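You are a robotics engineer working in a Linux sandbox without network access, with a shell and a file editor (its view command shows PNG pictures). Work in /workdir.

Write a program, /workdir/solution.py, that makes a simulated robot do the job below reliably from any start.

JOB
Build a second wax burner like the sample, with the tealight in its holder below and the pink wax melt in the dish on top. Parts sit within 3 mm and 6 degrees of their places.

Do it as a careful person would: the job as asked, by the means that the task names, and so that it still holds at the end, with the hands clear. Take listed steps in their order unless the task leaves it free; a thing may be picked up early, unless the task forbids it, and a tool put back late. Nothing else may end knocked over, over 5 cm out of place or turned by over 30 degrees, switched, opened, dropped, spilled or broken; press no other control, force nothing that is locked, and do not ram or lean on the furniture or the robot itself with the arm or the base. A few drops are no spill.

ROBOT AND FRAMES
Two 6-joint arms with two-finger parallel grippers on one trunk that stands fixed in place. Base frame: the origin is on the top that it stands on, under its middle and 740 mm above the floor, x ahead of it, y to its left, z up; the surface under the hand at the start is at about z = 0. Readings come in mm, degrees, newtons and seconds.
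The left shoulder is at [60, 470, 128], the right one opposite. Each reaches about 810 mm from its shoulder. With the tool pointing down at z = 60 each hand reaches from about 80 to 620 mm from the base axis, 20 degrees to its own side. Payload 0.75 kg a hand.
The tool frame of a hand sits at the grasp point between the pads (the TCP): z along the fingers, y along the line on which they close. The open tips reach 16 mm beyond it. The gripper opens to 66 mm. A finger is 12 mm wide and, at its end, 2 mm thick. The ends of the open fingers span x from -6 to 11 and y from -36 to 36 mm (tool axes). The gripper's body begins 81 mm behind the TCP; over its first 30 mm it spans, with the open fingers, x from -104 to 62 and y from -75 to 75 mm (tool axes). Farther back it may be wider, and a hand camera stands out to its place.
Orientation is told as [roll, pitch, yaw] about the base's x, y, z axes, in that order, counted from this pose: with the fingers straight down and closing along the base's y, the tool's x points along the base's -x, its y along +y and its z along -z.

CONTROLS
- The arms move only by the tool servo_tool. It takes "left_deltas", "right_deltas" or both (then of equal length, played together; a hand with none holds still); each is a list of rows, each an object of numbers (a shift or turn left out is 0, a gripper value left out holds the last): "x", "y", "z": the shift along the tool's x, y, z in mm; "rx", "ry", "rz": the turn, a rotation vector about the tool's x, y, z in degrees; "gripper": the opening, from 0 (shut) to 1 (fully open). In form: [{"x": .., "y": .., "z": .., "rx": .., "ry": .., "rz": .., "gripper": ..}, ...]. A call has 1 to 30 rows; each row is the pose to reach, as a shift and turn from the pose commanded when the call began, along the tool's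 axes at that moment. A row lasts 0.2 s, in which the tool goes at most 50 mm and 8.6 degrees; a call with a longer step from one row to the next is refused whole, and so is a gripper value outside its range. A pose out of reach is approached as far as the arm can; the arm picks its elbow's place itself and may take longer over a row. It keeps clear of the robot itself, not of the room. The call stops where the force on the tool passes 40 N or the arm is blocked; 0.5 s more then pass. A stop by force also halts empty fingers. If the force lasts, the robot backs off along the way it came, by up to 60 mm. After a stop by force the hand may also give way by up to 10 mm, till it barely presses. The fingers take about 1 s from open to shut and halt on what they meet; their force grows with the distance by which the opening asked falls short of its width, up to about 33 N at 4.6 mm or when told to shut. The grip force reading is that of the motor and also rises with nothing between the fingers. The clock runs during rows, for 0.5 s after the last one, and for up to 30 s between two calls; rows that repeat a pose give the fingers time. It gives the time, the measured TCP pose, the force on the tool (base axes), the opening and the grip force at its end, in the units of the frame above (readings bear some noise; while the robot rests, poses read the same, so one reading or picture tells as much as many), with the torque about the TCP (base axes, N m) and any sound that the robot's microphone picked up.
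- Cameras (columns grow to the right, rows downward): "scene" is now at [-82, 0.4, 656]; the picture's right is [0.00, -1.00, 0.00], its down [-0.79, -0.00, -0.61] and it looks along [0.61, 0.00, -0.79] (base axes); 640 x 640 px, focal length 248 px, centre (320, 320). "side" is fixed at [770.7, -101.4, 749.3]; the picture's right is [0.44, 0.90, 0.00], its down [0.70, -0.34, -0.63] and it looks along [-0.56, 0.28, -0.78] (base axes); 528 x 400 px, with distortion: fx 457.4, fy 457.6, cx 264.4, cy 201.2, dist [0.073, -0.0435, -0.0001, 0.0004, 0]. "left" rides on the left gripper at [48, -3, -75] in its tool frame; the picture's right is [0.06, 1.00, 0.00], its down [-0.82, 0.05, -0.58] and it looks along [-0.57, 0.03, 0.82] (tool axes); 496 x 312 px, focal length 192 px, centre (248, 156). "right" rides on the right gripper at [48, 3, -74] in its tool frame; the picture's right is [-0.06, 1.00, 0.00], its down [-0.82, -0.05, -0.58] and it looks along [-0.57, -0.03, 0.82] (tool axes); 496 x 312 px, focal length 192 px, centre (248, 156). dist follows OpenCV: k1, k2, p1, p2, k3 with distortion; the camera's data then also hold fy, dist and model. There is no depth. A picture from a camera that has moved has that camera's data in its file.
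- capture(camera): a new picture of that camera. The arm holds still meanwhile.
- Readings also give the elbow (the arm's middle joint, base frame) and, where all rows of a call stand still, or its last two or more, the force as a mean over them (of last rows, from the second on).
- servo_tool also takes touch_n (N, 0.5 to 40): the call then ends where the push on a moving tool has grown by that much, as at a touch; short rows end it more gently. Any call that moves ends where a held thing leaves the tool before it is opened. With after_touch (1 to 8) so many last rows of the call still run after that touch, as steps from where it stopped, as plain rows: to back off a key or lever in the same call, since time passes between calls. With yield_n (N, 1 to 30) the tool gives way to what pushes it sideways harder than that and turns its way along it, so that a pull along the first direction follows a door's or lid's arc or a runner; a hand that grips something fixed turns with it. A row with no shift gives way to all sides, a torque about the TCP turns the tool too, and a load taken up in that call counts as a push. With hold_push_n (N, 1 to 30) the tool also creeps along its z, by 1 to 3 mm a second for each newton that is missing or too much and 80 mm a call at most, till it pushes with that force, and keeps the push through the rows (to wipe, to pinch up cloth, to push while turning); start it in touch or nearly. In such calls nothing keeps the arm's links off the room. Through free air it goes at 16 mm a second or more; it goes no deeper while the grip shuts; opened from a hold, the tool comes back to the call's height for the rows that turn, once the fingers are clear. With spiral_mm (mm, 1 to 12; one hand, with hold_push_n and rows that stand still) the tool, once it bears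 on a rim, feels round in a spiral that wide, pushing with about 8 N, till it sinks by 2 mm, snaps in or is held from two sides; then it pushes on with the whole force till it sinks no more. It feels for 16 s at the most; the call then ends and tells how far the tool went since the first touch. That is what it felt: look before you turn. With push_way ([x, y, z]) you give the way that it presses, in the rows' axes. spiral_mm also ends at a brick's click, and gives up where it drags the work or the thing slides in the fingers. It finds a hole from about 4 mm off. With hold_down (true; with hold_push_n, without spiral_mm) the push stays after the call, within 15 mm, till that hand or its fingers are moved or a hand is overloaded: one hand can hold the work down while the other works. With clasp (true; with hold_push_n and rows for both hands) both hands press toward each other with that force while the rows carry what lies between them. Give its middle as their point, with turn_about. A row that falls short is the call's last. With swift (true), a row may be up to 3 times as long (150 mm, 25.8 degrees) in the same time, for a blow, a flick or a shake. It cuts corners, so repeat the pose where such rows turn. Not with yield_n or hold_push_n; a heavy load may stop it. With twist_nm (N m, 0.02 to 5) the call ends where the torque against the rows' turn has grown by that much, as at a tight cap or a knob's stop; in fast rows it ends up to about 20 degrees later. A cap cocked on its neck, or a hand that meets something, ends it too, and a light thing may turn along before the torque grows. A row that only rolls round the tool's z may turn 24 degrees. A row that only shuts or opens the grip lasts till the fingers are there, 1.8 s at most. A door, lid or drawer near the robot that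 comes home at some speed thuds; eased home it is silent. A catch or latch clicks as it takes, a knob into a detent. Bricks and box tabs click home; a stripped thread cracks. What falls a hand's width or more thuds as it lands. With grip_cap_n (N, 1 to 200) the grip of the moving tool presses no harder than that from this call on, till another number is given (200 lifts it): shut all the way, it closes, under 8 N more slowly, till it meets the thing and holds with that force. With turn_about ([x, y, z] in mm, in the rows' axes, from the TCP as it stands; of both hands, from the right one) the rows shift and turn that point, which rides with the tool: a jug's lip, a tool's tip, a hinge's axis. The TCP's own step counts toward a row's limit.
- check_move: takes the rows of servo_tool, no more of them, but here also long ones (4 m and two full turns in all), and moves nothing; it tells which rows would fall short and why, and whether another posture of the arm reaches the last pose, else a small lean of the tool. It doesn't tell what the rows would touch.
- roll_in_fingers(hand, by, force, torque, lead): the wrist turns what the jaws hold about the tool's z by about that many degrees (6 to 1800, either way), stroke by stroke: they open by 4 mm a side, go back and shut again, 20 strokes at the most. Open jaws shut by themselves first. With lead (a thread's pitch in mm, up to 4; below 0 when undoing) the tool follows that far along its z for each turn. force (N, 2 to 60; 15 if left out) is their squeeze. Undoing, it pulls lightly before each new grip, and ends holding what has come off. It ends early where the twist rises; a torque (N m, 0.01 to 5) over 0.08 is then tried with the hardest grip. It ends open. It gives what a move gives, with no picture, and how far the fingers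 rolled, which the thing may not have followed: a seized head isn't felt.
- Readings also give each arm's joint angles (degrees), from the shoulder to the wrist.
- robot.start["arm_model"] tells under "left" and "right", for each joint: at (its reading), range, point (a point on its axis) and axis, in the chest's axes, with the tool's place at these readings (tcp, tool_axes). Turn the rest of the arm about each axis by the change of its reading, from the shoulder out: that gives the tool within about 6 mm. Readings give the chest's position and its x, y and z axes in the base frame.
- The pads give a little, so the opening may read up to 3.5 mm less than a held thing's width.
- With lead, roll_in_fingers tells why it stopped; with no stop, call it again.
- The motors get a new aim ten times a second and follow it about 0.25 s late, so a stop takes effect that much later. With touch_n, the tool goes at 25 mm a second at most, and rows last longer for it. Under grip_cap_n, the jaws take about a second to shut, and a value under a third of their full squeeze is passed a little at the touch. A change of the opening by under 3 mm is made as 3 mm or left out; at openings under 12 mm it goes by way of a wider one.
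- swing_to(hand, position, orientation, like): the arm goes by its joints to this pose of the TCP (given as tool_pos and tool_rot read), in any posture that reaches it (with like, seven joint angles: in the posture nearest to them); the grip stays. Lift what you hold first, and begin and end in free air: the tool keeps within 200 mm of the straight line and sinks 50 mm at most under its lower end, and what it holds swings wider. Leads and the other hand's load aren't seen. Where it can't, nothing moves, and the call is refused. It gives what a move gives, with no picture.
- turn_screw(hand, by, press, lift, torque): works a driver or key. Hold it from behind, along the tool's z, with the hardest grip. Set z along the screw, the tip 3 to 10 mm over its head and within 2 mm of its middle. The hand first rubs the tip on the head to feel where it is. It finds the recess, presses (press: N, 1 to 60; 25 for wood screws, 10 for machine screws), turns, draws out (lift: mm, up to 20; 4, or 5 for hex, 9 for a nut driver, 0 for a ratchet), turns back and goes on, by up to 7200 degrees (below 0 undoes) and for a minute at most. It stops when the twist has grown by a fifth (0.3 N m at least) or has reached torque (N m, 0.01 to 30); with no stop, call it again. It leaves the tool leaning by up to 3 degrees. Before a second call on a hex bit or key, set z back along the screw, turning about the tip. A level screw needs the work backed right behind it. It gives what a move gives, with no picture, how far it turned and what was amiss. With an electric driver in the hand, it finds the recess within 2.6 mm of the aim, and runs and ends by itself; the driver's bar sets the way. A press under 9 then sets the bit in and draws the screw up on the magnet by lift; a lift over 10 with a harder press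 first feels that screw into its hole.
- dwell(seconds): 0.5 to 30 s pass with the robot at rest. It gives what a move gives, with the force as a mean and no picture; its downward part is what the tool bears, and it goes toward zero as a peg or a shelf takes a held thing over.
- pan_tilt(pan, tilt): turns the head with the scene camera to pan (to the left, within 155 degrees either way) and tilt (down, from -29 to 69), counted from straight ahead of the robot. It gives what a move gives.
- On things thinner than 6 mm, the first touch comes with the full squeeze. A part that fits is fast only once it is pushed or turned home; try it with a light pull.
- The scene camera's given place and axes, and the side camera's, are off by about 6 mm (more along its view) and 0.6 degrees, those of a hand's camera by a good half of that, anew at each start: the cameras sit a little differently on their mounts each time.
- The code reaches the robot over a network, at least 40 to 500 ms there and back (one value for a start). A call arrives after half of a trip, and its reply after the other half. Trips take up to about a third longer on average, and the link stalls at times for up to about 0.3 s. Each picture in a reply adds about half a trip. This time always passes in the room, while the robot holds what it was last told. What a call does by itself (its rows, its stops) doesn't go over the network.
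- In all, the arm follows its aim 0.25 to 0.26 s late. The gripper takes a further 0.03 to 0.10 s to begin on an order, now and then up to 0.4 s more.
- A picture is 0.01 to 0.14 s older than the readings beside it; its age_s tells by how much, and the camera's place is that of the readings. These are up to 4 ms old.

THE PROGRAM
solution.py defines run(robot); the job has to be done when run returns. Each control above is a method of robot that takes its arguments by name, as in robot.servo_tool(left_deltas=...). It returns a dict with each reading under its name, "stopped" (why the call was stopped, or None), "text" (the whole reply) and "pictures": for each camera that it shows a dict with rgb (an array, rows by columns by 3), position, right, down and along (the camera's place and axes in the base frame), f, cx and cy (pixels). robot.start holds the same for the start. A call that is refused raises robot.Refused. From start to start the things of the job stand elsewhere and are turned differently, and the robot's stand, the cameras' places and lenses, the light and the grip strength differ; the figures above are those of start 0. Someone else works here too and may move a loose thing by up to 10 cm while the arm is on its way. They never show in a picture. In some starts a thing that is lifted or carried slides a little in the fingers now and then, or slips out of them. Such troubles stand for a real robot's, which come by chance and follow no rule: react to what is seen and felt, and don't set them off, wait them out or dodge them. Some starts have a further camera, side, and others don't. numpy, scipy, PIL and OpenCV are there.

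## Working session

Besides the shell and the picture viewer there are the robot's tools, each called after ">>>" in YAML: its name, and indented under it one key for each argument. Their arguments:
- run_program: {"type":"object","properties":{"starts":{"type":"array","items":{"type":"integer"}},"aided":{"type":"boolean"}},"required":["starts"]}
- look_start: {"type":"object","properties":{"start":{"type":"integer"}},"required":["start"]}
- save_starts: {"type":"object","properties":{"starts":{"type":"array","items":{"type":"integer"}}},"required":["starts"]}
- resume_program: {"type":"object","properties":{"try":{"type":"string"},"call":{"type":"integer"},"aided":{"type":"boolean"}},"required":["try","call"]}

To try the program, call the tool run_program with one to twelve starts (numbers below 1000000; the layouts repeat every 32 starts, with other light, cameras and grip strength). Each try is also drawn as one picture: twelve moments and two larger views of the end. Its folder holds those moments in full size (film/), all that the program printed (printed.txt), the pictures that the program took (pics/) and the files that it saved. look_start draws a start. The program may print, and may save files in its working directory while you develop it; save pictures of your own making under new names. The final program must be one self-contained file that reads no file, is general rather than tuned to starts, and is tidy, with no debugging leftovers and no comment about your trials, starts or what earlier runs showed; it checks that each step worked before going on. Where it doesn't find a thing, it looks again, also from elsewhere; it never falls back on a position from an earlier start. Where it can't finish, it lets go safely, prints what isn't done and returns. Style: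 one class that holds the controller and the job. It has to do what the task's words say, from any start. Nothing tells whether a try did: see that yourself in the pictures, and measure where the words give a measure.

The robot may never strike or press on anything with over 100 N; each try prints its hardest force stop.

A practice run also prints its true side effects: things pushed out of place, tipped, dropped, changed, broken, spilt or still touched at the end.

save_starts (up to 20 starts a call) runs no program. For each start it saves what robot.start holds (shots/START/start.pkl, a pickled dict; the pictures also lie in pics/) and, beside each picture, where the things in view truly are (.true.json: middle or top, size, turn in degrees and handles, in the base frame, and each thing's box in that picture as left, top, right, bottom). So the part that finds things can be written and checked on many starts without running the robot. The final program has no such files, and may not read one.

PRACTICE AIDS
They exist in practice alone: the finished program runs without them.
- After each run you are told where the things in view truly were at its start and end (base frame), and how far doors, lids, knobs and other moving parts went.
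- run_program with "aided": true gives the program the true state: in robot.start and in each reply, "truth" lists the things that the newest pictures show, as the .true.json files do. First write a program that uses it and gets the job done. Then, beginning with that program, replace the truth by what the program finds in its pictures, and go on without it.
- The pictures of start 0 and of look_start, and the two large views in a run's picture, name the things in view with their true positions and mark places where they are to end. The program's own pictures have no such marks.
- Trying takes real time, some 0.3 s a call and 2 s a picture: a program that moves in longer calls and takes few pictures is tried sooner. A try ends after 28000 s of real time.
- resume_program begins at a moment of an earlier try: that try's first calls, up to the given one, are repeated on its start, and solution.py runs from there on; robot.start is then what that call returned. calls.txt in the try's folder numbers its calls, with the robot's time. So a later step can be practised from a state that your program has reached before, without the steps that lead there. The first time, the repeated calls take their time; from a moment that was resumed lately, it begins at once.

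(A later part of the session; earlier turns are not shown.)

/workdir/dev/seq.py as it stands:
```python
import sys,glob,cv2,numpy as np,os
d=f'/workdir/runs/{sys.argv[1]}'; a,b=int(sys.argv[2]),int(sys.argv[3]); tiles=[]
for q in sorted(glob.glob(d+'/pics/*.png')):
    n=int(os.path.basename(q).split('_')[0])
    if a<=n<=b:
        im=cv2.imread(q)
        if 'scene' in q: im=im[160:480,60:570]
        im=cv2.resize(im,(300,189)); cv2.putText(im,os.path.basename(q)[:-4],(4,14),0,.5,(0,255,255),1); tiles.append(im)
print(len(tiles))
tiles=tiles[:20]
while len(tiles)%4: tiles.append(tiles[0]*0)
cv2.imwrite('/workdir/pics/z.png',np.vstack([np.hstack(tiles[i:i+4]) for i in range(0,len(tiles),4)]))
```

```bash
cd /workdir && cat src/d_job.py
```

```text
# ---------------------------------------------------------------- the job

# Doubt about a part's pose (three shifts, three turns) in different situations.
AT_REST = np.array([0.8, 0.8, 0, 0, 0, 0.6])
ROUGH = np.array([5, 5, 0, 0, 0, 6])
LEANING = np.array([1.5, 1.5, 0.5, 2.5, 2.5, 0.1])
UPRIGHT = np.array([0.3, 0.3, 0, 0.4, 0.4, 0])
SEATED = np.array([0.3, 0.3, 0, 0, 0, 0.1])
IN_SEAT = np.array([1.2, 1.2, 0.3, 0.3, 0.3, 1])
LET_GO = np.array([2, 2, 1.5, 2.5, 2.5, 2])
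IN_HAND = np.array([1.2, 0.6, 1, 0.7, 1, 1])
SLID = np.array([4, 1, 4, 2, 10, 3])
MOST_STEPS = 16


class BurnerBuilder:
    """Controls both arms and builds the burner part by part."""

    def __init__(self, robot):
        self.robot = robot
        self.arms = [make_arm(name, robot.start) for name in ('left', 'right')]
        self.room, self.overview = np.eye(4), None
        self.take_readings(robot.start)
        for arm in self.arms:
            camera = camera_pose(robot.start['pictures'][arm.name])
            arm.mount = inverse(chain(arm, arm.joints)[0]) @ camera
        self.board = thing('board', BOARD, frame())
        sample = [(BASE, (0, 0, 0)), (RING, (0, 0, 98)), (DISH, (0, 0, 96)), (MELT, (0, 0, 100))]
        sample += [(HOLDER, (0, 0, 13)), (TEALIGHT, (0, 0, 17))]
        sample += [(LEG, (*hole, 6)) for hole in HOLES]
        self.sample = [thing('sample', form, frame(np.add(SAMPLE_AT, at))) for form, at in sample]

        self.base = base = self.part('base', BASE, at=BASE_AT)
        base.built, base.spread = True, np.zeros(6)
        holder = self.part('holder', HOLDER, base, (0, 0, 13), depth=5, span=48, tips=(7, 11))
        tealight = self.part('tealight', TEALIGHT, holder, (0, 0, 4), depth=14, span=38,
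                             tips=(8, 10.5), squeeze=18)
        legs = [self.part(f'leg {index + 1}', LEG, base, (*hole, 6), at, depth=12, span=13,
                          tips=(57, 78), spread=UPRIGHT)
                for index, (hole, at) in enumerate(zip(HOLES, LEGS_AT[::-1]))]
        ring = self.part('ring', RING, base, (0, 0, 98), RING_AT, depth=11, span=28.7,
                         tips=(-3, 2), dip=20, fuss=1.5, after=[tealight, *legs])
        dish = self.part('dish', DISH, ring, (0, 0, -2), depth=12, span=58, tips=(14.5,))
        melt = self.part('melt', MELT, dish, (0, 0, 4), depth=22, span=38, tips=(11.5,),
                         squeeze=6, dip=1, fuss=3)
        self.parts = [holder, tealight, *legs, ring, dish, melt]

    @staticmethod
    def part(name, form, host=None, seat=(0, 0, 0), at=None, **traits):
        """A part that goes depth deep into its seat on host, after certain others. The fingers
        take it where it is span wide, with squeeze, their tips at one of the heights in tips.
        They may dip that far below the seat's rim. Fuss is the cost of leaning the hand there."""
        part = thing(name, form, at and frame(at), AT_REST)
        vars(part).update(host=host, seat=frame(seat), after=[], squeeze=200, dip=-1, fuss=0,
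                          sighted=at is not None, not_at=[], steps=0, source=None, goal=None,
                          grasp=None, hold=None, failed=[])
        vars(part).update(traits)
        return part

    # ------------------------------------------------------------ moving

    def take_readings(self, reply):
        """Takes the joint angles from the tool's pose, which reads finer than they do."""
        for arm in self.arms:
            pose = frame(reply[arm.name + '_tool_pos'])
            angles = reply[arm.name + '_tool_rot']
            pose[:3, :3] = Rotation.from_euler('xyz', angles, degrees=True).as_matrix()
            coarse = np.array(reply[arm.name + '_joint angles'])[JOINTS]
            fine = solve(arm, self.room @ pose @ DOWN, coarse, as_read=True)
            arm.joints = coarse if fine is None or np.abs(fine - coarse).max() > 2 else fine
            arm.width = reply[arm.name + '_width']

    def send(self, arm, orders, width=None, **options):
        """Plays joint orders as tool rows. Returns why the robot stopped early, or None."""
        for first in range(0, len(orders), 30):
            origin = inverse(chain(arm, arm.order)[0])
            rows = []
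            for order in orders[first:first + 30]:
                step = gap(np.eye(4), origin @ chain(arm, order)[0])
                rows.append(dict(zip(('x', 'y', 'z', 'rx', 'ry', 'rz'), step.tolist())))
                if width is not None:
                    rows[-1]['gripper'] = float(np.clip(width / OPEN, 0, 1))
            reply = self.robot.servo_tool(**{arm.name + '_deltas': rows}, **options)
            self.take_readings(reply)
            arm.order = order
            if reply['stopped']:
                arm.order = arm.joints + arm.slack[:, 0]
                arm.slack_doubt[:, 0, 0] += 1
                return reply['stopped']
        return None

    def follow(self, arm, path, width=None, free=True):
        """Moves through joint angles, ordering each joint beyond its aim by the lag that
        friction gives it. After a move through free air that lag is learned anew, and it is
        taken back out of the order so that the joints do not creep on."""
        start, last, order = arm.joints, arm.joints, arm.order
        heading, orders = np.zeros(6), []
        for joints in path:
            moving = np.abs(joints - last) > 0.05
            heading = np.where(moving, np.sign(joints - last), heading)
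            last = np.where(moving, joints, last)
            aim = joints + arm.slack[:, 0] + arm.slack[:, 1] * heading
            stride = gap(chain(arm, order)[0], chain(arm, aim)[0])
            pieces = int(max(length(stride[:3]) / 46, length(stride[3:]) / 8)) + 1
            orders += list(np.linspace(order, aim, pieces + 1)[1:])
            order = aim
        arm.parked = False
        stopped = self.send(arm, [*orders, order, order - free * arm.slack[:, 1] * heading], width)
        self.feel_load(arm)
        if stopped:
            raise RuntimeError(f'the {arm.name} arm was stopped: {stopped}')
        for index in np.flatnonzero(heading * free):
            doubt, probe = arm.slack_doubt[index], np.array([1, heading[index]])
            doubt[0, 0] += 0.03 ** 2 + (0.004 * np.abs(arm.joints - start).sum()) ** 2
            gain = doubt @ probe / (probe @ doubt @ probe + SCATTER[index] ** 2)
            arm.slack[index] += gain * (order[index] - arm.joints[index] - probe @ arm.slack[index])
            doubt -= np.outer(gain, probe @ doubt)

    def line(self, arm, target, stride=12, width=None, free=True):
        """Moves the tool straight to target, stride mm a row, and ends gently."""
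        start = tool_at(arm)
        step = gap(start, target)
        rows = int(max(length(step[:3]) / stride, length(step[3:]) / 4)) + 1
        path = [arm.joints]
        for share in np.r_[np.arange(1, rows), rows - 0.3, rows] / rows:
            path.append(solve(arm, nudge(start, step * share), path[-1]))
            if path[-1] is None:
                raise RuntimeError(f'the {arm.name} arm does not reach')
        self.follow(arm, path[1:], width, free)

    def settle(self, arm, target, tolerance, point=PAD, tries=3):
        """Goes to target and corrects till this point of the tool is near enough."""
        for _ in range(tries):
            self.line(arm, target)
            miss = carry(tool_at(arm), point) - carry(target, point)
            if length(miss * [1, 1, 0.5]) < tolerance:
                break

    def grip(self, arm, width, squeeze=200):
        """Sets the opening while the arm holds still."""
        self.send(arm, [arm.order] * (5 if width < 1 else 2), width, grip_cap_n=squeeze)

    def obstacles(self, without=()):
        clouds = [FURNITURE, carry(self.room, HEAD_POST)]
        clouds += [ARM_FOOT + shoulder_of(arm) * [1, 1, 0] for arm in self.arms]
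        for body in [self.base, *self.sample, *self.parts]:
            if body.pose is not None and not body.held and not any(body is b for b in without):
                clouds.append(carry(body.pose, skin(body.shape.tubes)))
        return np.vstack(clouds)

    @staticmethod
    def room_round(arm, tool, cloud):
        """Least distance from the hand and its load to the cloud and the ground."""
        least = hand_clearance(tool, arm.width, cloud)
        if arm.load is not None:
            least = min(least, clearance(arm.load.shape, tool @ arm.load.pose, cloud))
        return min(least, height_over_ground(hand_corners(tool, arm.width)))

    @staticmethod
    def lifted(arm, joints, height):
        """The posture raised to height, drawn toward the shoulder as far as that needs."""
        tool = tool_at(arm, joints)
        if tool[2, 3] >= height:
            return joints
        inward = unit((shoulder_of(arm) - tool[:3, 3]) * [1, 1, 0])
        for pull in range(0, 160, 20):
            found = solve(arm, frame(inward * pull + UP * (height - tool[2, 3])) @ tool, joints)
            if found is not None and found[2] > 26:
                return found
        return joints

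    @staticmethod
    def sweep(arm, stations):
        """Joint angles along the stations, spaced for brisk rows with soft starts and ends."""
        times = [0.0]
        for start, end in zip(stations, stations[1:]):
            poses = [chain(arm, joints)[0] for joints in np.linspace(start, end, 5)]
            steps = np.array([gap(a, b) for a, b in zip(poses, poses[1:])])
            rows = np.maximum(length(steps[:, :3]) / 22, length(steps[:, 3:]) / 4.8).sum()
            times.append(times[-1] + rows + 1e-6)
        share = np.linspace(0, 1, int(times[-1]) + 3)[1:]
        eased = times[-1] * share ** 2 * (3 - 2 * share)
        return np.array([np.interp(eased, times, joint) for joint in np.transpose(stations)]).T

    def travel(self, arm, target, width=None):
        """Goes to target or a little above it, since the arm may sag over a long way."""
        self.clear_view(arm)
        higher = raised(target, min(0.06 * length((target - tool_at(arm))[:2, 3]), 15))
        self.pass_over(arm, higher if strain(arm, solve(arm, higher)) < np.inf else target, width)

    def pass_over(self, arm, target, width=None, lowest=0):
        """Goes to target by the lowest way that keeps clear of everything."""
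        goal = solve(arm, target)
        if goal is None:
            raise RuntimeError(f'the {arm.name} arm does not reach')
        cloud = self.obstacles()
        ends = [self.room_round(arm, tool, cloud) for tool in (tool_at(arm), target)]
        best = None
        for height in np.unique(np.maximum([0, 90, 115, 140, 165, 190, 215, 240, 270], lowest)):
            path = self.sweep(arm, [arm.joints, self.lifted(arm, arm.joints, height),
                                    self.lifted(arm, goal, height), goal])
            spare = 99
            for joints in path:
                tool = tool_at(arm, joints)
                wanted = min(25, *(room - 3 + 0.15 * length((tool - end)[:2, 3])
                                   for room, end in zip(ends, (tool_at(arm), target))))
                spare = min(spare, self.room_round(arm, tool, cloud) - wanted)
            if best is None or spare > best[0]:
                best = spare, path
            if spare >= 0:
                break
        self.follow(arm, best[1], width)

    def clear_view(self, but=None):
        for arm in self.arms:
            if arm is not but and not arm.parked:
                self.park(arm)

    def park(self, arm):
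        """Takes a hand out to its own side, clear of the work and of the head's view."""
        shoulder = carry(inverse(self.room), shoulder_of(arm))
        aside = self.room @ frame((shoulder[0] + 270, shoulder[1], 260)) @ DOWN
        self.pass_over(arm, aside, lowest=190)
        arm.parked = True
```

```bash
cd /workdir && cat src/e_job.py
```

```text
    # ------------------------------------------------------------ seeing

    def picture(self, camera):
        return self.robot.capture(camera=camera)['pictures'][camera]

    def scenery(self, arm=None):
        """The bodies whose edges are fitted, and those that only hide things."""
        known = [part for part in (self.base, *self.parts) if part.pose is not None
                 and (not part.held or arm is not None and part is arm.load)]
        return ([self.board, *self.sample[:3], *(part for part in known if part.sighted)],
                [*self.sample[3:], *(part for part in known if not part.sighted)])

    def survey(self):
        """Takes the hands out of the way and finds the board and the loose parts."""
        for arm in self.arms:
            self.follow(arm, self.sweep(arm, [arm.joints, self.lifted(arm, arm.joints, 260)]), OPEN)
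            self.park(arm)
        self.find_board()
        for part in sorted(self.parts, key=lambda part: -part.shape.radius):
            if part.pose is None:
                self.search(self.overview, part, thorough=False)

    def find_board(self):
        """Finds the board with the head camera and makes its frame the working frame."""
        for pan in (None, 0, 30, -30):
            if pan is not None:
                self.robot.pan_tilt(pan=pan, tilt=55)
            picture = self.picture('scene')
            boards = board_guesses(make_view(picture, camera_pose(picture), np.eye(4), None))
            views = [self.head_view(picture, inverse(board)) for board in boards]
            view = max(views, key=lambda view: view.hits, default=None)
            if views and view.hits > max(200, 0.5 * view.samples):
                midway = frame(eye_of(view) / 2)
                board = camera_pose(picture) @ inverse(view.tool)
                level = aligned(board @ midway, UP) @ inverse(midway)
                room = inverse(raised(level, -level[2, 3]))
                for arm in self.arms:
                    arm.root = room @ inverse(self.room) @ arm.root
                    arm.error_doubt += arm.calibrated * np.diag(0.4 * ERROR_SPREAD) ** 2
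                self.room, self.overview = room, view
                return
        raise RuntimeError('the kit board was not found')

    def head_view(self, picture, room):
        doubt = np.diag(np.square([12, 12, 10, 0.8, 0.8, 1.2]))
        view = make_view(picture, room @ camera_pose(picture), np.eye(4), doubt)
        return fit(view, *self.scenery())[0]

    def calibrate(self, arm):
        """Before an arm's first task: finds where its camera sits from the outline of the
        fingers, then its readings' error and its colour cast from above the board."""
        outward = (self.base.pose[:3, 3] - shoulder_of(arm)) * [1, 1, 0]
        yaw = np.degrees(np.arctan2(outward[1], outward[0]))
        spot = shoulder_of(arm) * [1, 1, 0] + unit(outward) * min(length(outward), 440) + UP * 190
        self.travel(arm, frame(spot, (0, 0, yaw)) @ DOWN, OPEN)
        steps = [mount_error(self.robot.start['pictures'][arm.name], arm.mount,
                             self.robot.start[arm.name + '_width'])]
        for width in (40, OPEN):
            self.grip(arm, width)
            steps.append(mount_error(self.picture(arm.name), arm.mount, arm.width))
        arm.mount, arm.calibrated = nudge(arm.mount, np.median(steps, 0)), True
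        arm.cast = colour_cast(self.look(arm))

    def look(self, arm):
        """Takes a picture with the hand and corrects the hand's pose and the parts' by it."""
        read, jacobian = chain(arm, arm.joints)
        since = gap(chain(arm, arm.seen_at)[0], read)
        kept = np.ones(len(ERROR_SPREAD))
        kept[-6:] = np.exp(-(length(since[:3]) + 3 * length(since[3:]) + 5) / 120)
        fresh = ERROR_SPREAD ** 2 * (1 - kept ** 2 + 0.003 * (1 - kept[-1]))
        arm.error, arm.seen_at = arm.error * kept, arm.joints
        arm.error_doubt = arm.error_doubt * np.outer(kept, kept) + np.diag(fresh)
        mapping = error_map(read, jacobian)
        doubt = mapping @ arm.error_doubt @ mapping.T
        bodies, screens = self.scenery(arm)
        if arm.load is not None:
            arm.load.pose = arm.load.grasp
        picture = self.picture(arm.name)
        start = make_view(picture, tool_at(arm), arm.mount, doubt, arm.width, arm.cast)
        view, fitted = best_fit(start, bodies, screens)
        if view.hits > max(25, 0.3 * view.samples):
            gain = arm.error_doubt @ mapping.T @ np.linalg.inv(doubt)
            arm.error = arm.error + gain @ (gap(read, view.tool) - mapping @ arm.error)
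            arm.error_doubt = arm.error_doubt - gain @ (doubt - view.doubt) @ gain.T
        view.tool = tool_at(arm)
        for body, found in zip(bodies, fitted):
            body.match, body.seen = found.match, found.seen
        whole = self.shows([body for body in bodies if body.built])
        for body, found in zip(bodies, fitted):
            if body.spread is not None and (whole if body.built else self.shows([body])):
                body.pose = rested(body.shape, found.pose) if body.spread is LEANING else found.pose
                body.swell = found.swell
        return view

    @staticmethod
    def shows(bodies, share=0.55):
        """Whether the last picture showed these bodies where they are thought to be."""
        seen = sum(body.seen for body in bodies)
        return seen >= 20 and sum(body.seen * body.match for body in bodies) > share * seen

    # Each of the next three yields poses to try for a part, with their doubt and a bias.

    def likely_poses(self, view, part):
        """Where it was, in its seat if it was near there, or, for a leg, in any empty hole."""
        last = part.source if part.pose is None else part.pose
        if view.width is None or last is None:
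            return
        if part.host is not None and part.host.built:
            seat = self.seat_of(part)
            if length((last - seat)[:2, 3]) < 50:
                yield seat, IN_SEAT * (2 if part.shape is MELT else 1), 0.04
                yield seat, LET_GO, -0.02
        if part.pose is not None and part.sighted:
            yield part.pose, LET_GO, -0.03
        if part.shape is LEG:
            legs = [leg for leg in self.parts if leg.shape is LEG]
            taken = [leg.pose for leg in legs if leg is not part and leg.pose is not None]
            for hole in (*map(frame, LEGS_AT), *map(self.seat_of, legs)):
                if all(length((hole - pose)[:3, 3]) > 10 for pose in taken):
                    yield hole, IN_SEAT, 0

    def resting_poses(self, view, part):
        """Flat on the table or the board, or leaning over the board's edge."""
        eye, form = eye_of(view), part.shape
        foot = form.tubes[0][1]
        for point, turn in product(self.patches(view, part), unlike_turns(form)):
            def on_ray(height):
                return eye + (point - eye) * (height - eye[2]) / (point[2] - eye[2])

            beyond, outward = board_edge(point)
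            for level in [0] * int(beyond > 0) + [BOARD_TOP] * int(beyond < 12):
                yield frame(on_ray(level + form.height) - UP * form.height, turn), ROUGH, 0
            if -12 < beyond < foot + 10 and view.width is not None:
                for lean in np.radians([13, 21, 29]):
                    axis = UP * np.cos(lean) + outward * np.sin(lean)
                    top = on_ray(foot * np.sin(lean) + form.height * axis[2])
                    pose = aligned(frame(top - axis * form.height, turn), axis)
                    yield pose, ROUGH + LEANING, -0.01

    def fallen_poses(self, view, part):
        """On top of other things, tilted, or on its side. The holder cannot rest high up:
        what shines like it there is a leg."""
        form, eye, cloud = part.shape, eye_of(view), self.obstacles([part])
        if form is LEG:
            ways = [(point, turn) for point, turn in rods(view, self.others(part))
                    if self.unchecked(view, part, point)]
        else:
            tilts = (15, 35) if form is RING else (20, 40, 65, 90)
            turns = [frame(), *(tipped(*way) for way in product(tilts, range(0, 360, 45)))]
            spins = [frame(turn=spin) for spin in unlike_turns(form)]
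            points = self.patches(view, part)[:3] if view.width is not None and part.host else []
            ways = [(point, turn @ spin) for point, turn, spin in product(points, turns, spins)]
        for point, turn in ways:
            level = tilt_of(turn) < 1 or form is LEG and abs(tilt_of(turn) - 90) < 1
            spread = ROUGH + (IN_SEAT if level else 2 * LET_GO)
            pose = come_to_rest(form, turn, eye, point, cloud)
            if form is not HOLDER or pose[2, 3] < 65:
                yield pose, spread, -0.02 if level else -0.08

    def patches(self, view, part):
        points = [] if part.shape is LEG else blobs(view, part.shape, 5)
        return [point for point in points if self.unchecked(view, part, point)]

    def unchecked(self, view, part, point):
        """Whether a place may hold the part. What shows far off at a grazing angle may lie
        beyond the table, and the head offers no place that a hand found empty."""
        empty = part.not_at if view.width is None else []
        to_eye = eye_of(view) - point
        return (length((point - self.room[:3, 3])[:2]) > 70
                and length(to_eye[:2]) < 150 + 2 * to_eye[2]
                and all(length((point - spot)[:2]) > 25 for spot in empty))

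    def others(self, part):
        """The bodies that may hide a part or be mistaken for it."""
        return [body for body in sum(self.scenery(), [])
                if body is not part and not (part is self.base and body.built)]

    def search(self, view, part, thorough=True):
        """Looks for a part anywhere in a view. Returns whether it was found."""
        others, near = self.others(part), view.width is not None
        best, best_score = None, 0.5 if not near else 0.71 if thorough else 0.85
        samples = len(outline(part.shape, np.full(3, 200)))
        steady = copy(view)
        steady.doubt = np.zeros((6, 6))
        for poses in (self.likely_poses, self.resting_poses, self.fallen_poses)[:2 + thorough]:
            for pose, spread, score in poses(view, part):
                found = fit(steady, [thing(part.name, part.shape, pose, spread)], others)[1][0]
                grounded = poses == self.resting_poses
                apart_from = others if grounded else self.sample
                if any(self.overlap(found, other) for other in apart_from):
                    continue
                if grounded and (tilt_of(found.pose) > 7) == (spread is ROUGH):
                    continue
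                score += (0.65 * found.match * min(1, found.seen / (0.55 * samples))
                          + 0.35 * colour_share(view, found, others)
                          - max(board_edge(found.pose[:3, 3])[0] - 130, 0) / 1000)
                if grounded:
                    score -= 0.03 * near * misfit(part.shape, found.pose)
                elif score > best_score and poses == self.fallen_poses:
                    score -= 0.04 * unrest(part.shape, found.pose, self.obstacles([part]))
                if score > best_score:
                    best, best_score = found, score
            if best_score > (0.96 if part.shape is LEG else 0.85):
                break
        if best is not None:
            part.pose, part.match, part.seen = best.pose, best.match, best.seen
            part.sighted = near and length(best.pose[:3, 3] - eye_of(view)) < 340
            self.classify(part)
        return best is not None

    @staticmethod
    def overlap(body, other):
        """Whether a body lies within the outline of another one that stands on the ground."""
        apart = length((body.pose - other.pose)[:2, 3])
        return other.shape.radius > 0 and apart < body.shape.radius + other.shape.radius - 8

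    def classify(self, part):
        """Notes whether a part is in its seat, on the ground, or on something else."""
        form = part.shape
        if part is self.base:
            part.pose = rested(form, self.snapped(part, part.source, part.pose))
            for other in self.built():
                other.pose, other.sighted = self.seat_of(other), part.sighted
            return
        part.built = part.host.built
        if part.built:
            miss = gap(self.snapped(part, part.pose, self.seat_of(part)), part.pose)
            part.built = (length(miss[:2]) < (8 if form is MELT else 2.5) and length(miss[3:]) < 5
                          and abs(miss[2]) < max(2.5, 0.35 * part.depth))
        resting = rested(form, part.pose)
        level = tilt_of(resting) < 1 or abs(tilt_of(resting) - 90) < 1
        if part.built:
            part.pose = raised(aligned(part.pose, UP), -miss[2])
            part.spread = UPRIGHT if form is LEG else SEATED
        elif abs((resting - part.pose)[2, 3]) < 3.5 and (level or misfit(form, resting) < 8):
            part.pose, part.spread = resting, AT_REST if level else LEANING
        else:
            part.spread = IN_SEAT if tilt_of(part.pose) < 1.5 else LET_GO

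    def lose(self, part):
        part.source, part.pose, part.sighted = part.pose, None, False
        if part is self.base:
            for other in self.built():
                other.pose = None
        else:
            part.built = False

    def refind(self, view, part):
        """Finds a part anew in a view that ought to show it, else counts it as lost."""
        if self.search(view, part):
            return
        if not part.sighted:
            part.not_at.append(middle_of(part.shape, part.pose))
        self.lose(part)
        raise RuntimeError(f'the {part.name} is not where it was')

    def audit(self, view):
        """Finds anew what was built in but does not show in its place."""
        if not self.base.sighted:
            return
        if self.base.seen > 60 and not self.shows([self.base, *self.built()], 0.4):
            self.lose(self.base)
            raise RuntimeError('the base is not where it was')
        for part in self.built():
            if part.seen > 60 and part.match < 0.35:
                self.refind(view, part)

    def built(self):
        return [part for part in self.parts if part.built]

    def inspect(self, point, distance):
        """Points an empty hand at a place from some distance. Returns its view, or None."""
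        cloud, best = self.obstacles(), (np.inf, None, None)
        for arm, lean in product(self.arms, (0, 15, 30, 45, 58)):
            hold = tipped(-lean, 0) @ DOWN @ frame((0, 0, -distance))
            cost, tool = self.best_turn(arm, frame(point), hold, 30, [OPEN], cloud, 0)
            cost += 0.5 * lean + 15 * arm.parked
            if cost < best[0] and arm.load is None:
                best = cost, arm, tool
        _, arm, tool = best
        if arm is None:
            return None
< truncated lines 283-392 >
...ngertips have no room."""
        if spot is not None:
            return part.depth if part.shape is LEG else 3, 0
        tips = carry(hold, np.vstack([finger_outline(part.span, side)[:2] for side in (-1, 1)]))
        return part.depth, float(np.clip(part.depth - tips[:, 2].min() - part.dip, 0, part.depth))

    def delivery(self, arm, part, hold, spot, cloud):
        """The cost and the tool's pose for letting a part go in its seat, or at a spot."""
        depth, fall = self.entry(part, hold, spot)
        goal = raised(self.seat_of(part), fall) if spot is None else spot
        return self.best_turn(arm, goal, hold, part.shape.pitch, [part.span + 8], cloud,
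                              depth - fall + self.leeway(part), turning=10 * (part.shape is RING))

    def plan(self, part, start, spot=None):
        """The cheapest way for one arm to take a part from start to its seat (or to spot)."""
        cloud, best = self.obstacles([part]), Record(cost=np.inf, spot=spot)
        beside = self.obstacles([part, part.host if spot is None else None])
        toppled = tilt_of(start) > 50
        starts = [start]
        if part.shape is LEG and toppled:
            starts.append(start @ frame(UP * LEG.height, (0, 180, 0)))
        holds = self.holds(part, toppled, spot)
        for (cost, lean, hold), arm, start in product(holds, self.arms, starts):
            cost += part.fuss * abs(lean) * (spot is None)
            cost += 15 * part.failed.count((arm.name, lean))
            if cost < best.cost:
                extra, tool = self.best_turn(arm, start, hold, part.shape.pitch,
                                             self.openings(part, start), cloud,
                                             part.depth + self.leeway(part) + 5)
                cost += extra
            if cost < best.cost:
                cost += self.delivery(arm, part, inverse(start) @ tool, spot, beside)[0]
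            if cost < best.cost:
                vars(best).update(cost=cost, arm=arm, tool=tool, lean=lean, start=start)
        return best

    def free_spots(self, part, first):
        """Bare, flat places with room all round, where arm first and the one nearest to the
        base reach with ease. Only the table between the board and the robot is trusted.
        A leg is to lie there in line with the arm."""
        form = part.shape
        cloud, radius = self.obstacles([part]), max(form.radius, 0.4 * form.height)
        spots = ground_grid((-340, -260), (600, 540), 20.0, 0.0).reshape(-1, 3)
        spots[:, 2] = ground_under(spots)
        spots = spots[(np.abs(spots[:, 1]) < BOARD_HALF[1])
                      | (spots[:, 1] * (self.room[1, 3] - spots[:, 1]) > 0)]
        cost = 0.3 * length(spots - self.base.pose[:3, 3])
        for arm in (first, self.nearest_arm(self.base)):
            cost += np.maximum(np.abs(length((spots - shoulder_of(arm))[:, :2]) - 350) - 100, 0)
        heights = cloud[:, 2]
        margin = np.where(heights > BOARD_TOP + 1, 30, 10) + np.clip(heights / 2 - 15, 0, 60)
        taken = []
        for spot in spots[np.argsort(cost)]:
            if ((length((cloud - spot)[:, :2]) - margin).min() > radius
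                    and all(length(spot - other) > 45 for other in taken)
                    and (spot[2] > 0 or bare(self.overview, spot, radius + 25))):
                taken.append(spot)
                outward = (spot - shoulder_of(first)) * [1, 1, 0]
                lying = aligned(frame(spot + UP * form.radius), outward)
                yield lying @ frame(-UP * form.height / 2) if form is LEG else frame(spot)
                if len(taken) == 8:
                    return

    def nearest_arm(self, part):
        return min(self.arms, key=lambda arm: length(shoulder_of(arm) - part.pose[:3, 3]))

    def choose(self, part):
        """The plan for a part's next move: to its seat, or to a spot where a better hold or
        the other arm can take it. Its cost is infinite where there is none."""
        direct = self.plan(part, part.pose)
        if direct.cost > (55 if part.shape is not LEG else 150):
            for spot in self.free_spots(part, self.nearest_arm(part)):
                first = self.plan(part, part.pose, spot)
                if first.cost < direct.cost - 10 and self.plan(part, spot).cost < direct.cost - 20:
                    return first
        return direct

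    # ------------------------------------------------------------ handling

    @staticmethod
    def snapped(part, pose, goal):
        """The goal, turned about its axis to be nearest to pose as far as the part allows."""
        turn, pitch = gap(goal, aligned(pose, goal[:3, 2]))[3:] @ goal[:3, 2], part.shape.pitch
        return goal @ frame(turn=(0, 0, pitch * round(turn / pitch) if pitch else turn))

    def pick(self, plan, part):
        """Takes a part and lifts it clear."""
        arm, part.pose, part.hold = plan.arm, plan.start, (plan.arm.name, plan.lean)

        def aim(distance):
            turned = self.snapped(part, plan.start, part.pose)
            return backed(turned @ inverse(plan.start) @ plan.tool, distance)

        above, opening = self.overhang(part), self.openings(part, part.pose)[0]
        self.travel(arm, aim(above + 22), opening)
        try:
            for distance in (above, 0, 0):
                view = self.look(arm)
                if not self.shows([part], 0.7):
                    self.refind(view, part)
                moved = gap(plan.tool, aim(0))
                if length(moved[:3]) > 10 or length(moved[3:]) > 10 or part.built:
                    raise RuntimeError(f'the {part.name} lies otherwise than was thought')
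                if length(gap(tool_at(arm), aim(distance))[:3]) > 1.8:
                    self.settle(arm, aim(distance), 1.3)
            self.grip(arm, 0, part.squeeze)
            if not -5 < arm.width - part.span < 2.5:
                part.failed.append(part.hold)
                self.grip(arm, opening)
                self.lose(part)
                raise RuntimeError(f'the fingers missed the {part.name}')
        except RuntimeError:
            self.line(arm, backed(plan.tool, above + 22))
            raise
        tool = tool_at(arm)
        centred = gap(tool, aim(0))[:3] @ tool[:3, 1] * tool[:3, 1]
        part.source, part.goal = part.pose, plan.spot
        part.pose = part.grasp = inverse(tool) @ frame(-centred) @ part.pose
        part.held, part.spread, arm.load = True, IN_HAND, part
        self.line(arm, raised(tool, part.depth + self.leeway(part) + 5), 6, free=False)
        self.check_load(arm)

    @staticmethod
    def overhang(part):
        """How far the hand has to draw back for its tips to be clear of a part."""
        return part.shape.height - part.tips[0] + 10

    @staticmethod
    def leeway(part):
        """The room that is left under a held part: enough for it to slide to the fingertips."""
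        return max(part.shape.height - part.tips[0], 15)

    def feel_load(self, arm):
        """Notices by the opening where a load has left the fingers."""
        part = arm.load
        if part is not None and arm.width < part.span - 7:
            part.pose, part.held, arm.load = tool_at(arm) @ part.pose, False, None
            self.lose(part)
            self.withdraw(arm, 30)
            raise RuntimeError(f'the {part.name} slipped out of the fingers')

    def check_load(self, arm):
        """Looks at what the hand holds, and finds it anew if it has slid in the fingers."""
        part = arm.load
        view = self.look(arm)
        guesses = []
        if part.shape is LEG and slide_of(view, part) > 7:
            guesses.append((part.pose @ frame(-UP * slide_of(view, part)), 0))
        if part.match < 0.88 or length((part.pose - part.grasp)[:3, 3]) > 2:
            guesses += [(frame(PAD, (0, turn, 0)) @ frame(-PAD) @ part.pose, lead)
                        for turn, lead in ((0, 0.04), (18, 0.12), (-18, 0.12))]
        steady, guess = copy(view), copy(part)
        steady.doubt, guess.spread = np.zeros((6, 6)), SLID
        for guess.pose, lead in guesses:
            found = fit(steady, [guess])[1][0]
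            if found.seen >= 20 and found.match > max(part.match + lead, 0.7):
                part.pose, part.grasp, part.match = found.pose, found.pose, found.match
        self.audit(view)

    @staticmethod
    def ready(part):
        return all(other.built for other in (part.host, *part.after))

    def put(self, arm):
        """Brings the load to its seat, else to a free spot, else back; sets it down, lets go."""
        part = arm.load
        goals = [part.goal] * (part.goal is not None or self.ready(part))
        for spot in chained(goals, self.free_spots(part, arm)):
            cloud = self.obstacles([part.host if spot is None else None])
            tool = self.delivery(arm, part, inverse(part.pose), spot, cloud)[1]
            if tool is not None:
                break
        else:
            spot, tool = part.source, part.source @ inverse(part.pose)

        def goal():
            return self.seat_of(part) if spot is None else spot

        def aim(height, aside):
            turned = self.snapped(part, tool_at(arm) @ part.pose, goal())
            return frame(aside + UP * height) @ turned @ inverse(part.pose)

        def offset():
            return (tool_at(arm) @ part.pose - goal())[:3, 3]

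        def line_up(height, aside):
            for _ in range(4):
                self.settle(arm, aim(height, aside), 1.0, part.pose[:3, 3])
                self.check_load(arm)
                if length((offset() - aside)[:2]) < (1.1 if spot is None else 3):
                    break

        depth, fall = self.entry(part, inverse(part.pose), spot)
        self.travel(arm, raised(tool, depth - fall + self.leeway(part)))
        self.check_load(arm)
        # An arm that presses down gives way outward, so it aims a little short.
        outward = unit((tool[:3, 3] - shoulder_of(arm)) * [1, 1, 0])
        for aside in np.outer(np.r_[0, -0.9, 0.5, 1.7, -2, 0, 3.5] - 0.5 * (fall == 0), outward):
            line_up(depth + 4, aside)
            depth, fall = self.entry(part, inverse(part.pose), spot)
            self.line(arm, aim(fall if fall else -2, aside), 3, free=False)
            self.check_load(arm)
            if spot is not None or offset()[2] < fall + 0.55 * (depth - fall):
                break
            self.line(arm, raised(tool_at(arm), depth + 6 - offset()[2]), 5, free=False)
        else:
            part.failed.append(part.hold)
            part.goal = next(self.free_spots(part, arm), part.source)
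            raise RuntimeError(f'the {part.name} does not go in')
        if spot is None and part.shape is MELT and length(offset()[:2]) > 1.1:
            line_up(fall, aside)
        self.release(arm, self.snapped(part, tool_at(arm) @ part.pose, goal()), fall)
        self.judge(arm, part)

    def release(self, arm, expected, fall):
        """Opens the fingers and draws back. Over a fall they open only a little, to guide it."""
        part = arm.load
        part.pose, part.held, part.spread, arm.load = expected, False, LET_GO, None
        guiding = arm.width + (3 if part.shape is MELT else 5)
        self.grip(arm, min(OPEN, guiding if fall else part.span + 8))
        self.line(arm, raised(tool_at(arm), 10), 5, free=False)
        self.withdraw(arm, self.overhang(part) + 10)

    def withdraw(self, arm, distance):
        """Draws the hand back, and up till the fingers have room to open wide."""
        tool, cloud = backed(tool_at(arm), distance), self.obstacles()
        self.line(arm, tool)
        for rise in range(0, 80, 10):
            if hand_clearance(raised(tool, rise), OPEN, cloud) > 6:
                if rise:
                    self.line(arm, raised(tool, rise))
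                self.grip(arm, OPEN)
                return

    def judge(self, arm, part):
        """Looks at how a part has come to lie, and notes whether it is in its seat."""
        view = self.look(arm)
        self.refind(view, part)
        self.audit(view)

    # ------------------------------------------------------------ the order of work

    def locate(self, part):
        """Takes a step toward knowing where a part is. Returns False if none is needed."""
        if part.sighted:
            return False
        part.steps += 1
        if part.pose is None:
            self.find(part)
        else:
            self.sight(part)
        return True

    def advance(self):
        """Takes the next step of the work. Returns False where none is left."""
        if not self.base.sighted:
            return self.base.steps < MOST_STEPS and self.locate(self.base)
        for arm in self.arms:
            if arm.load is not None:
                arm.load.steps += 1
                if arm.load.steps > MOST_STEPS:
                    arm.load.goal = arm.load.source
                if arm.load.steps > MOST_STEPS + 3:
                    return False
                self.put(arm)
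                return True
        due = [part for part in self.parts
               if not part.built and part.steps < MOST_STEPS and self.ready(part)]
        for part in due:
            if self.locate(part):
                return True
            plan = self.choose(part)
            if plan.cost < np.inf:
                part.steps += 1
                if plan.arm.calibrated:
                    self.pick(plan, part)
                else:
                    self.calibrate(plan.arm)
                return True
        return False

    def let_go(self, arm):
        """Lowers what a hand still holds till it touches down, and opens the fingers."""
        tool = tool_at(arm)
        down = tool[:3, :3].T @ -UP * (tool[2, 3] + 10)
        rows = [dict(zip('xyz', (down * share).tolist())) for share in np.linspace(0, 1, 31)[1:]]
        self.take_readings(self.robot.servo_tool(**{arm.name + '_deltas': rows}, touch_n=8))
        arm.order = arm.joints
        self.release(arm, tool_at(arm) @ arm.load.pose, 0)

    def attempt(self, step, *arguments):
        """Takes a step and returns what it does. Trouble is reported, and gives None."""
        try:
            return step(*arguments)
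        except (RuntimeError, np.linalg.LinAlgError, self.robot.Refused) as trouble:
            print(f'Trouble: {trouble}')
            return None

    def run(self):
        self.attempt(self.survey)
        for _ in range(MOST_STEPS * len(self.parts)):
            if self.overview is None or self.attempt(self.advance) is False:
                break
        for arm in self.arms:
            if arm.load is not None:
                self.attempt(self.let_go, arm)
            if not arm.parked:
                self.attempt(self.park, arm)
        missing = [part.name for part in self.parts if not part.built]
        print('Not done: ' + ', '.join(missing) if missing else 'The burner is built.')


def run(robot):
    BurnerBuilder(robot).run()
```

```bash
cd /workdir && sed -n 280,396p src/e_job.py
```

```text
        _, arm, tool = best
        if arm is None:
            return None
        if not arm.calibrated:
            self.calibrate(arm)
        self.travel(arm, tool, OPEN)
        return self.look(arm)

    def sight(self, part):
        """Has a close look at a part that only the head has seen, and at its neighbours."""
        point = middle_of(part.shape, part.pose)
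        close = 70 + 1.5 * max(part.shape.radius, 28)
        view = self.inspect(point, close) or self.inspect(point, 190)
        if view is None:
            part.not_at.append(point)
            self.lose(part)
            raise RuntimeError(f'no hand can look at the {part.name}')
        for other in sorted(self.parts, key=lambda other: -other.shape.radius):
            if other is not part and other.pose is not None and not (other.sighted or other.built):
                if length(other.pose[:3, 3] - point) < 130:
                    self.search(view, other, thorough=False)
        self.refind(view, part)

    def find(self, part):
        """Looks for a missing part where it was last, with the head, then from many places.
        Where the base is missing, the whole board may have moved."""
        last = np.zeros(3) if part.source is None else part.source[:3, 3] * [1, 1, 0]
        if part.source is not None and part is not self.base:
            view = self.inspect(last, 200)
            if view is not None and self.search(view, part):
                return
        self.clear_view()
        if part is self.base:
            self.find_board()
        for pan, tilt in ((0, 55), (35, 62), (-35, 62)):
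            self.robot.pan_tilt(pan=pan, tilt=tilt)
            if self.search(self.head_view(self.picture('scene'), self.room), part):
                return
        places = ground_grid((-420, -130), (700, 400), 130.0, 0.0).reshape(-1, 3)
        for place in places[np.argsort(length(places - last))]:
            view = self.inspect(place, 200)
            if view is not None and self.search(view, part):
                return
        part.steps = MOST_STEPS
        raise RuntimeError(f'the {part.name} was not found')

    # ------------------------------------------------------------ planning

    @staticmethod
    def holds(part, toppled, spot):
        """Ways to hold a part: a cost, the hand's lean and the tool's pose in the part's frame.
        What has toppled is taken aslant, near the fingertips, so that it can be set upright.
        A leg that is only to be laid down elsewhere may be taken anywhere along its length."""
        leans = (42, 52, 62, -42, -52) if toppled else (0, 12, -12, 22, -22, 32, 42, 52)
        heights = part.tips
        if part.shape is LEG and spot is not None:
            leans, heights = (90, 70, 110, 55, 125), (46, 62, 30, 81, 13)
        for lean, (rank, tips) in product(leans, enumerate(heights)):
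            tool = tipped(-lean, 0) @ DOWN @ frame(-PAD - 3 * toppled * UP)
            tool = raised(tool, tips - carry(tool, FINGER[:2])[:, 2].min())
            cost = 12 * rank + (0 if toppled else 0.6 * abs(lean) + max(lean - 32, 0))
            if part.shape is RING:
                wall = frame(turn=(0, 0, 30)) @ frame((RING.radius - part.span / 2, 0, 0))
                for side in (90, -90):
                    yield cost, lean, wall @ frame(turn=(0, 0, side)) @ tool
            else:
                yield cost, lean, tool

    @staticmethod
    def openings(part, pose):
        """The openings that the fingers pass as they take a part, the widest first.
        A fallen leg may lie in a narrow gap."""
        spare = 8 if part.shape is LEG and tilt_of(pose) > 50 else 20
        return np.linspace(min(OPEN, part.span + spare), part.span, 3)

    @staticmethod
    def best_turn(arm, pose, hold, pitch, widths, cloud, rise, turning=0):
        """The cost and the tool's pose for a hold on something at pose, at the best of its turns.
        The hand must be able to come to it, to work its fingers there and to rise from it.
        Turning is the cost of any turn but the given one."""
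        outward = unit((pose[:3, 3] - shoulder_of(arm)) * [1, 1, 0])
        tools = [pose @ frame(turn=(0, 0, turn)) @ hold for turn in range(0, 360, pitch or 15)]
        best = np.inf, None
        for tool in sorted(tools, key=lambda tool: tool[:3, 0] @ outward):
            if 0.07 * angle_between(-tool[:3, 0] * [1, 1, 0], outward) > best[0]:
                break
            corners = hand_corners(tool, widths[0])
            ground = height_over_ground(corners, 2)
            if ground < 1.2 or not within_reach(arm, tool):
                continue
            near = cloud[cloud[:, 2] > corners[:, 2].min() - 2]
            ways = [backed(tool, way) for way in (0, 20, 45, rise + 15)] + [raised(tool, rise)]
            room = min(hand_clearance(way, widths[0], near) for way in ways)
            cost = 2.5 * max(14 - room, 0) + 6 * max(5 - ground, 0) + 60 * max(0.8 + tool[2, 2], 0)
            cost += turning * (tool is not tools[0])
            if (room > 0 and cost < best[0]
                    and all(hand_clearance(tool, width, near) > 0 for width in widths[1:])):
                joints = solve(arm, tool)
                if joints is not None:
                    cost += max(strain(arm, solve(arm, way, joints)) for way in (tool, *ways[2:]))
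                    if cost < best[0]:
                        best = cost, tool
        return best

    def seat_of(self, part):
        """A part's place on its host. The melt has play there and goes toward the base's axis."""
        inward = (self.base.pose - part.host.pose)[:3, 3] * [1, 1, 0]
        return frame(0.6 * inward * (part.shape is MELT)) @ aligned(part.host.pose, UP) @ part.seat

    @staticmethod
    def entry(part, hold, spot):
        """How deep a held part has to go down, and how much of that it has to fall because
        the fingertips have no room."""
        if spot is not None:
            return part.depth if part.shape is LEG else 3, 0
        tips = carry(hold, np.vstack([finger_outline(part.span, side)[:2] for side in (-1, 1)]))
        return part.depth, float(np.clip(part.depth - tips[:, 2].min() - part.dip, 0, part.depth))
```

```bash
cd /workdir && ls runs/031_start189 runs/031_start189/pics && cat runs/031_start189/printed.txt && tail -45 runs/031_start189/calls.txt | cut -c1-200; cat dev/r113.py
```

```text
runs/031_start189:
calls.txt
film
film.png
pics
printed.txt
solution.py

runs/031_start189/pics:
000_left.json
000_left.png
000_right.json
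000_right.png
000_scene.json
000_scene.png
000_side.json
000_side.png
007_scene.json
007_scene.png
011_left.json
011_left.png
013_left.json
013_left.png
014_left.json
014_left.png
017_left.json
017_left.png
020_left.json
020_left.png
024_left.json
024_left.png
027_left.json
027_left.png
031_left.json
031_left.png
033_left.json
033_left.png
038_left.json
038_left.png
040_left.json
040_left.png
043_left.json
043_left.png
049_left.json
049_left.png
055_right.json
055_right.png
057_right.json
057_right.png
058_right.json
058_right.png
061_right.json
061_right.png
063_right.json
063_right.png
065_right.json
065_right.png
069_right.json
069_right.png
072_right.json
072_right.png
075_right.json
075_right.png
078_right.json
078_right.png
084_right.json
084_right.png
089_right.json
089_right.png
093_right.json
093_right.png
096_right.json
096_right.png
101_right.json
101_right.png
107_left.json
107_left.png
110_left.json
110_left.png
113_left.json
113_left.png
117_left.json
117_left.png
119_left.json
119_left.png
121_left.json
121_left.png
124_left.json
124_left.png
129_left.json
129_left.png
132_left.json
132_left.png
135_left.json
135_left.png
138_left.json
138_left.png
142_left.json
142_left.png
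144_left.json
144_left.png
147_left.json
147_left.png
150_left.json
150_left.png
155_left.json
155_left.png
158_left.json
158_left.png
161_left.json
161_left.png
165_left.json
165_left.png
169_left.json
169_left.png
171_left.json
171_left.png
175_left.json
175_left.png
177_left.json
177_left.png
180_left.json
180_left.png
185_left.json
185_left.png
188_left.json
188_left.png
190_left.json
190_left.png
192_left.json
192_left.png
195_left.json
195_left.png
197_left.json
197_left.png
201_left.json
201_left.png
203_left.json
203_left.png
208_left.json
208_left.png
Not done: tealight, ring, dish, melt
134 218.8 s capture
135 221.3 s servo_tool
136 222.7 s servo_tool
137 224.1 s servo_tool
138 224.1 s capture
139 226.3 s servo_tool
140 229.7 s servo_tool
141 229.8 s capture
142 232.7 s servo_tool
143 232.8 s capture
144 235.2 s servo_tool
145 236.6 s servo_tool
146 238.0 s servo_tool
147 238.0 s capture
148 239.7 s servo_tool
149 239.8 s capture
150 242.4 s servo_tool
151 242.5 s capture
152 243.9 s servo_tool
153 245.7 s servo_tool
154 248.1 s servo_tool
155 249.7 s servo_tool
156 249.7 s capture
157 257.2 s servo_tool
158 257.3 s capture
159 259.4 s servo_tool
160 259.4 s capture
161 261.9 s servo_tool
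162 261.9 s capture
163 264.1 s servo_tool
164 267.5 s servo_tool
165 267.6 s capture
166 270.5 s servo_tool
167 270.6 s capture
168 272.8 s servo_tool
169 274.2 s servo_tool
170 274.3 s capture
171 276.9 s servo_tool
172 277.0 s capture
173 278.4 s servo_tool
174 280.2 s servo_tool
175 282.6 s servo_tool
176 284.1 s servo_tool
177 284.2 s capture
178 292.9 s servo_tool
from main import *
import main as M, pickle, json, glob, sys
np.set_printoptions(precision=1,suppress=True,linewidth=200)
class Fake:
    Refused=KeyError
    def __init__(s,st): s.start=st
st=pickle.load(open('/workdir/shots/113/start.pkl','rb'))
def pic(n):
    f=glob.glob(f'/workdir/runs/023_start113/pics/{n:03d}_*.png')[0]; j=json.load(open(f[:-4]+'.json')); j['rgb']=cv2.imread(f)[...,::-1]; return j
class B(BurnerBuilder):
    def follow(s,*a,**k): pass
    def park(s,a): pass
    def picture(s,c): return s.pic
b=B(Fake(st)); b.pic=pic(7); b.survey(); arm=b.arms[0]; H=b.parts[0]
print('survey',H.pose[:3,3])
m0=arm.mount.copy()
arm.mount=nudge(m0,np.median([mount_error(pic(11),m0,40),mount_error(pic(13),m0,66)],0)); arm.calibrated=True
def look(n):
    b.pic=pic(n); read=b.room@camera_pose(b.pic)@inverse(m0)
    arm.joints=solve(arm,read,solve(arm,read),as_read=True); arm.width=66 if n!=19 else 66
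    return b.look(arm)
def spy(v,part):
    others=b.others(part); steady=copy(v); steady.doubt=np.zeros((6,6)); N=len(outline(part.shape,np.full(3,200)))
    print('   blobs',[p[:2] for p in blobs(v,part.shape,5)])
    out=[]
    for poses in (b.likely_poses,b.resting_poses,b.fallen_poses):
        for pose,spread,bias in poses(v,part):
            f=fit(steady,[thing('h',part.shape,pose,spread)],others)[1][0]
            c=colour_share(v,f,others); out.append((bias+.65*f.match*min(1,f.seen/(.55*N))+.35*c,poses.__name__[:4],f.pose[:3,3],round(tilt_of(f.pose)),round(f.match,2),int(f.seen),round(float(c),2)))
    for o in sorted(out,key=lambda o:-o[0])[:3]: print('   ',round(float(o[0]),2),*o[1:])
if __name__=='__main__':
    arm.cast=colour_cast(look(14))
    for n in (17,19,42,45,67):
        v=look(n); print(n,'tool',v.tool[:3,3],v.hits,v.samples); spy(v,H)
        k=copy(H); r=b.search(v,H); print('   ->',r,H.pose[:3,3],H.sighted)
```

```bash
cd /workdir && python dev/seq.py 031_start189 55 113; wc -l runs/031_start189/calls.txt; cat build.sh; ls dev
```

```text
18
178 runs/031_start189/calls.txt
#!/bin/bash
cd /workdir
cat src/a_shapes.py src/b_vision.py src/c_arm.py src/d_job.py src/e_job.py > dev/main.py
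if [ "$1" = final ]; then cp dev/main.py solution.py; else cat dev/main.py dev/show.py dev/harness.py $1 > solution.py; fi
python3 -m py_compile solution.py && wc -l solution.py
b1.py
b2.py
ba.py
ba2.py
bench.py
c1.py
cams0.pkl
cr.py
crop.py
ds.py
ds2.py
e1.py
ed.py
explib.py
f1.py
fin.py
final_v4.py
final_v5.py
fp.pkl
fp.py
fp2.py
h1.py
harness.py
hf.py
hs.py
ht.py
hv.py
j1.py
j2.py
k1.py
k2.py
k3.py
l.sh
last.py
lg.py
lg2.py
lg3.py
lg4.py
lib.py
lobe.py
m.py
main.py
main_new.py
main_v4.py
ml.py
ml2.py
ml3.py
p1.py
p2.py
p3.py
pl.py
pl2.py
pl3.py
pl4.py
pl5.py
r1.py
r113.py
rel.py
s.sh
seq.py
sh1.py
show.py
sl.pkl
sl.py
sl2.py
sm.py
sv.py
t1.py
t2.py
t3.py
t4.py
t5.py
t6.py
t7.py
t8.py
t9.py
truth.py
unused.py
v1.py
v2.py
vis.py
wb.py
x1.py
x2.py
z.py
z1.py
z2.py
```

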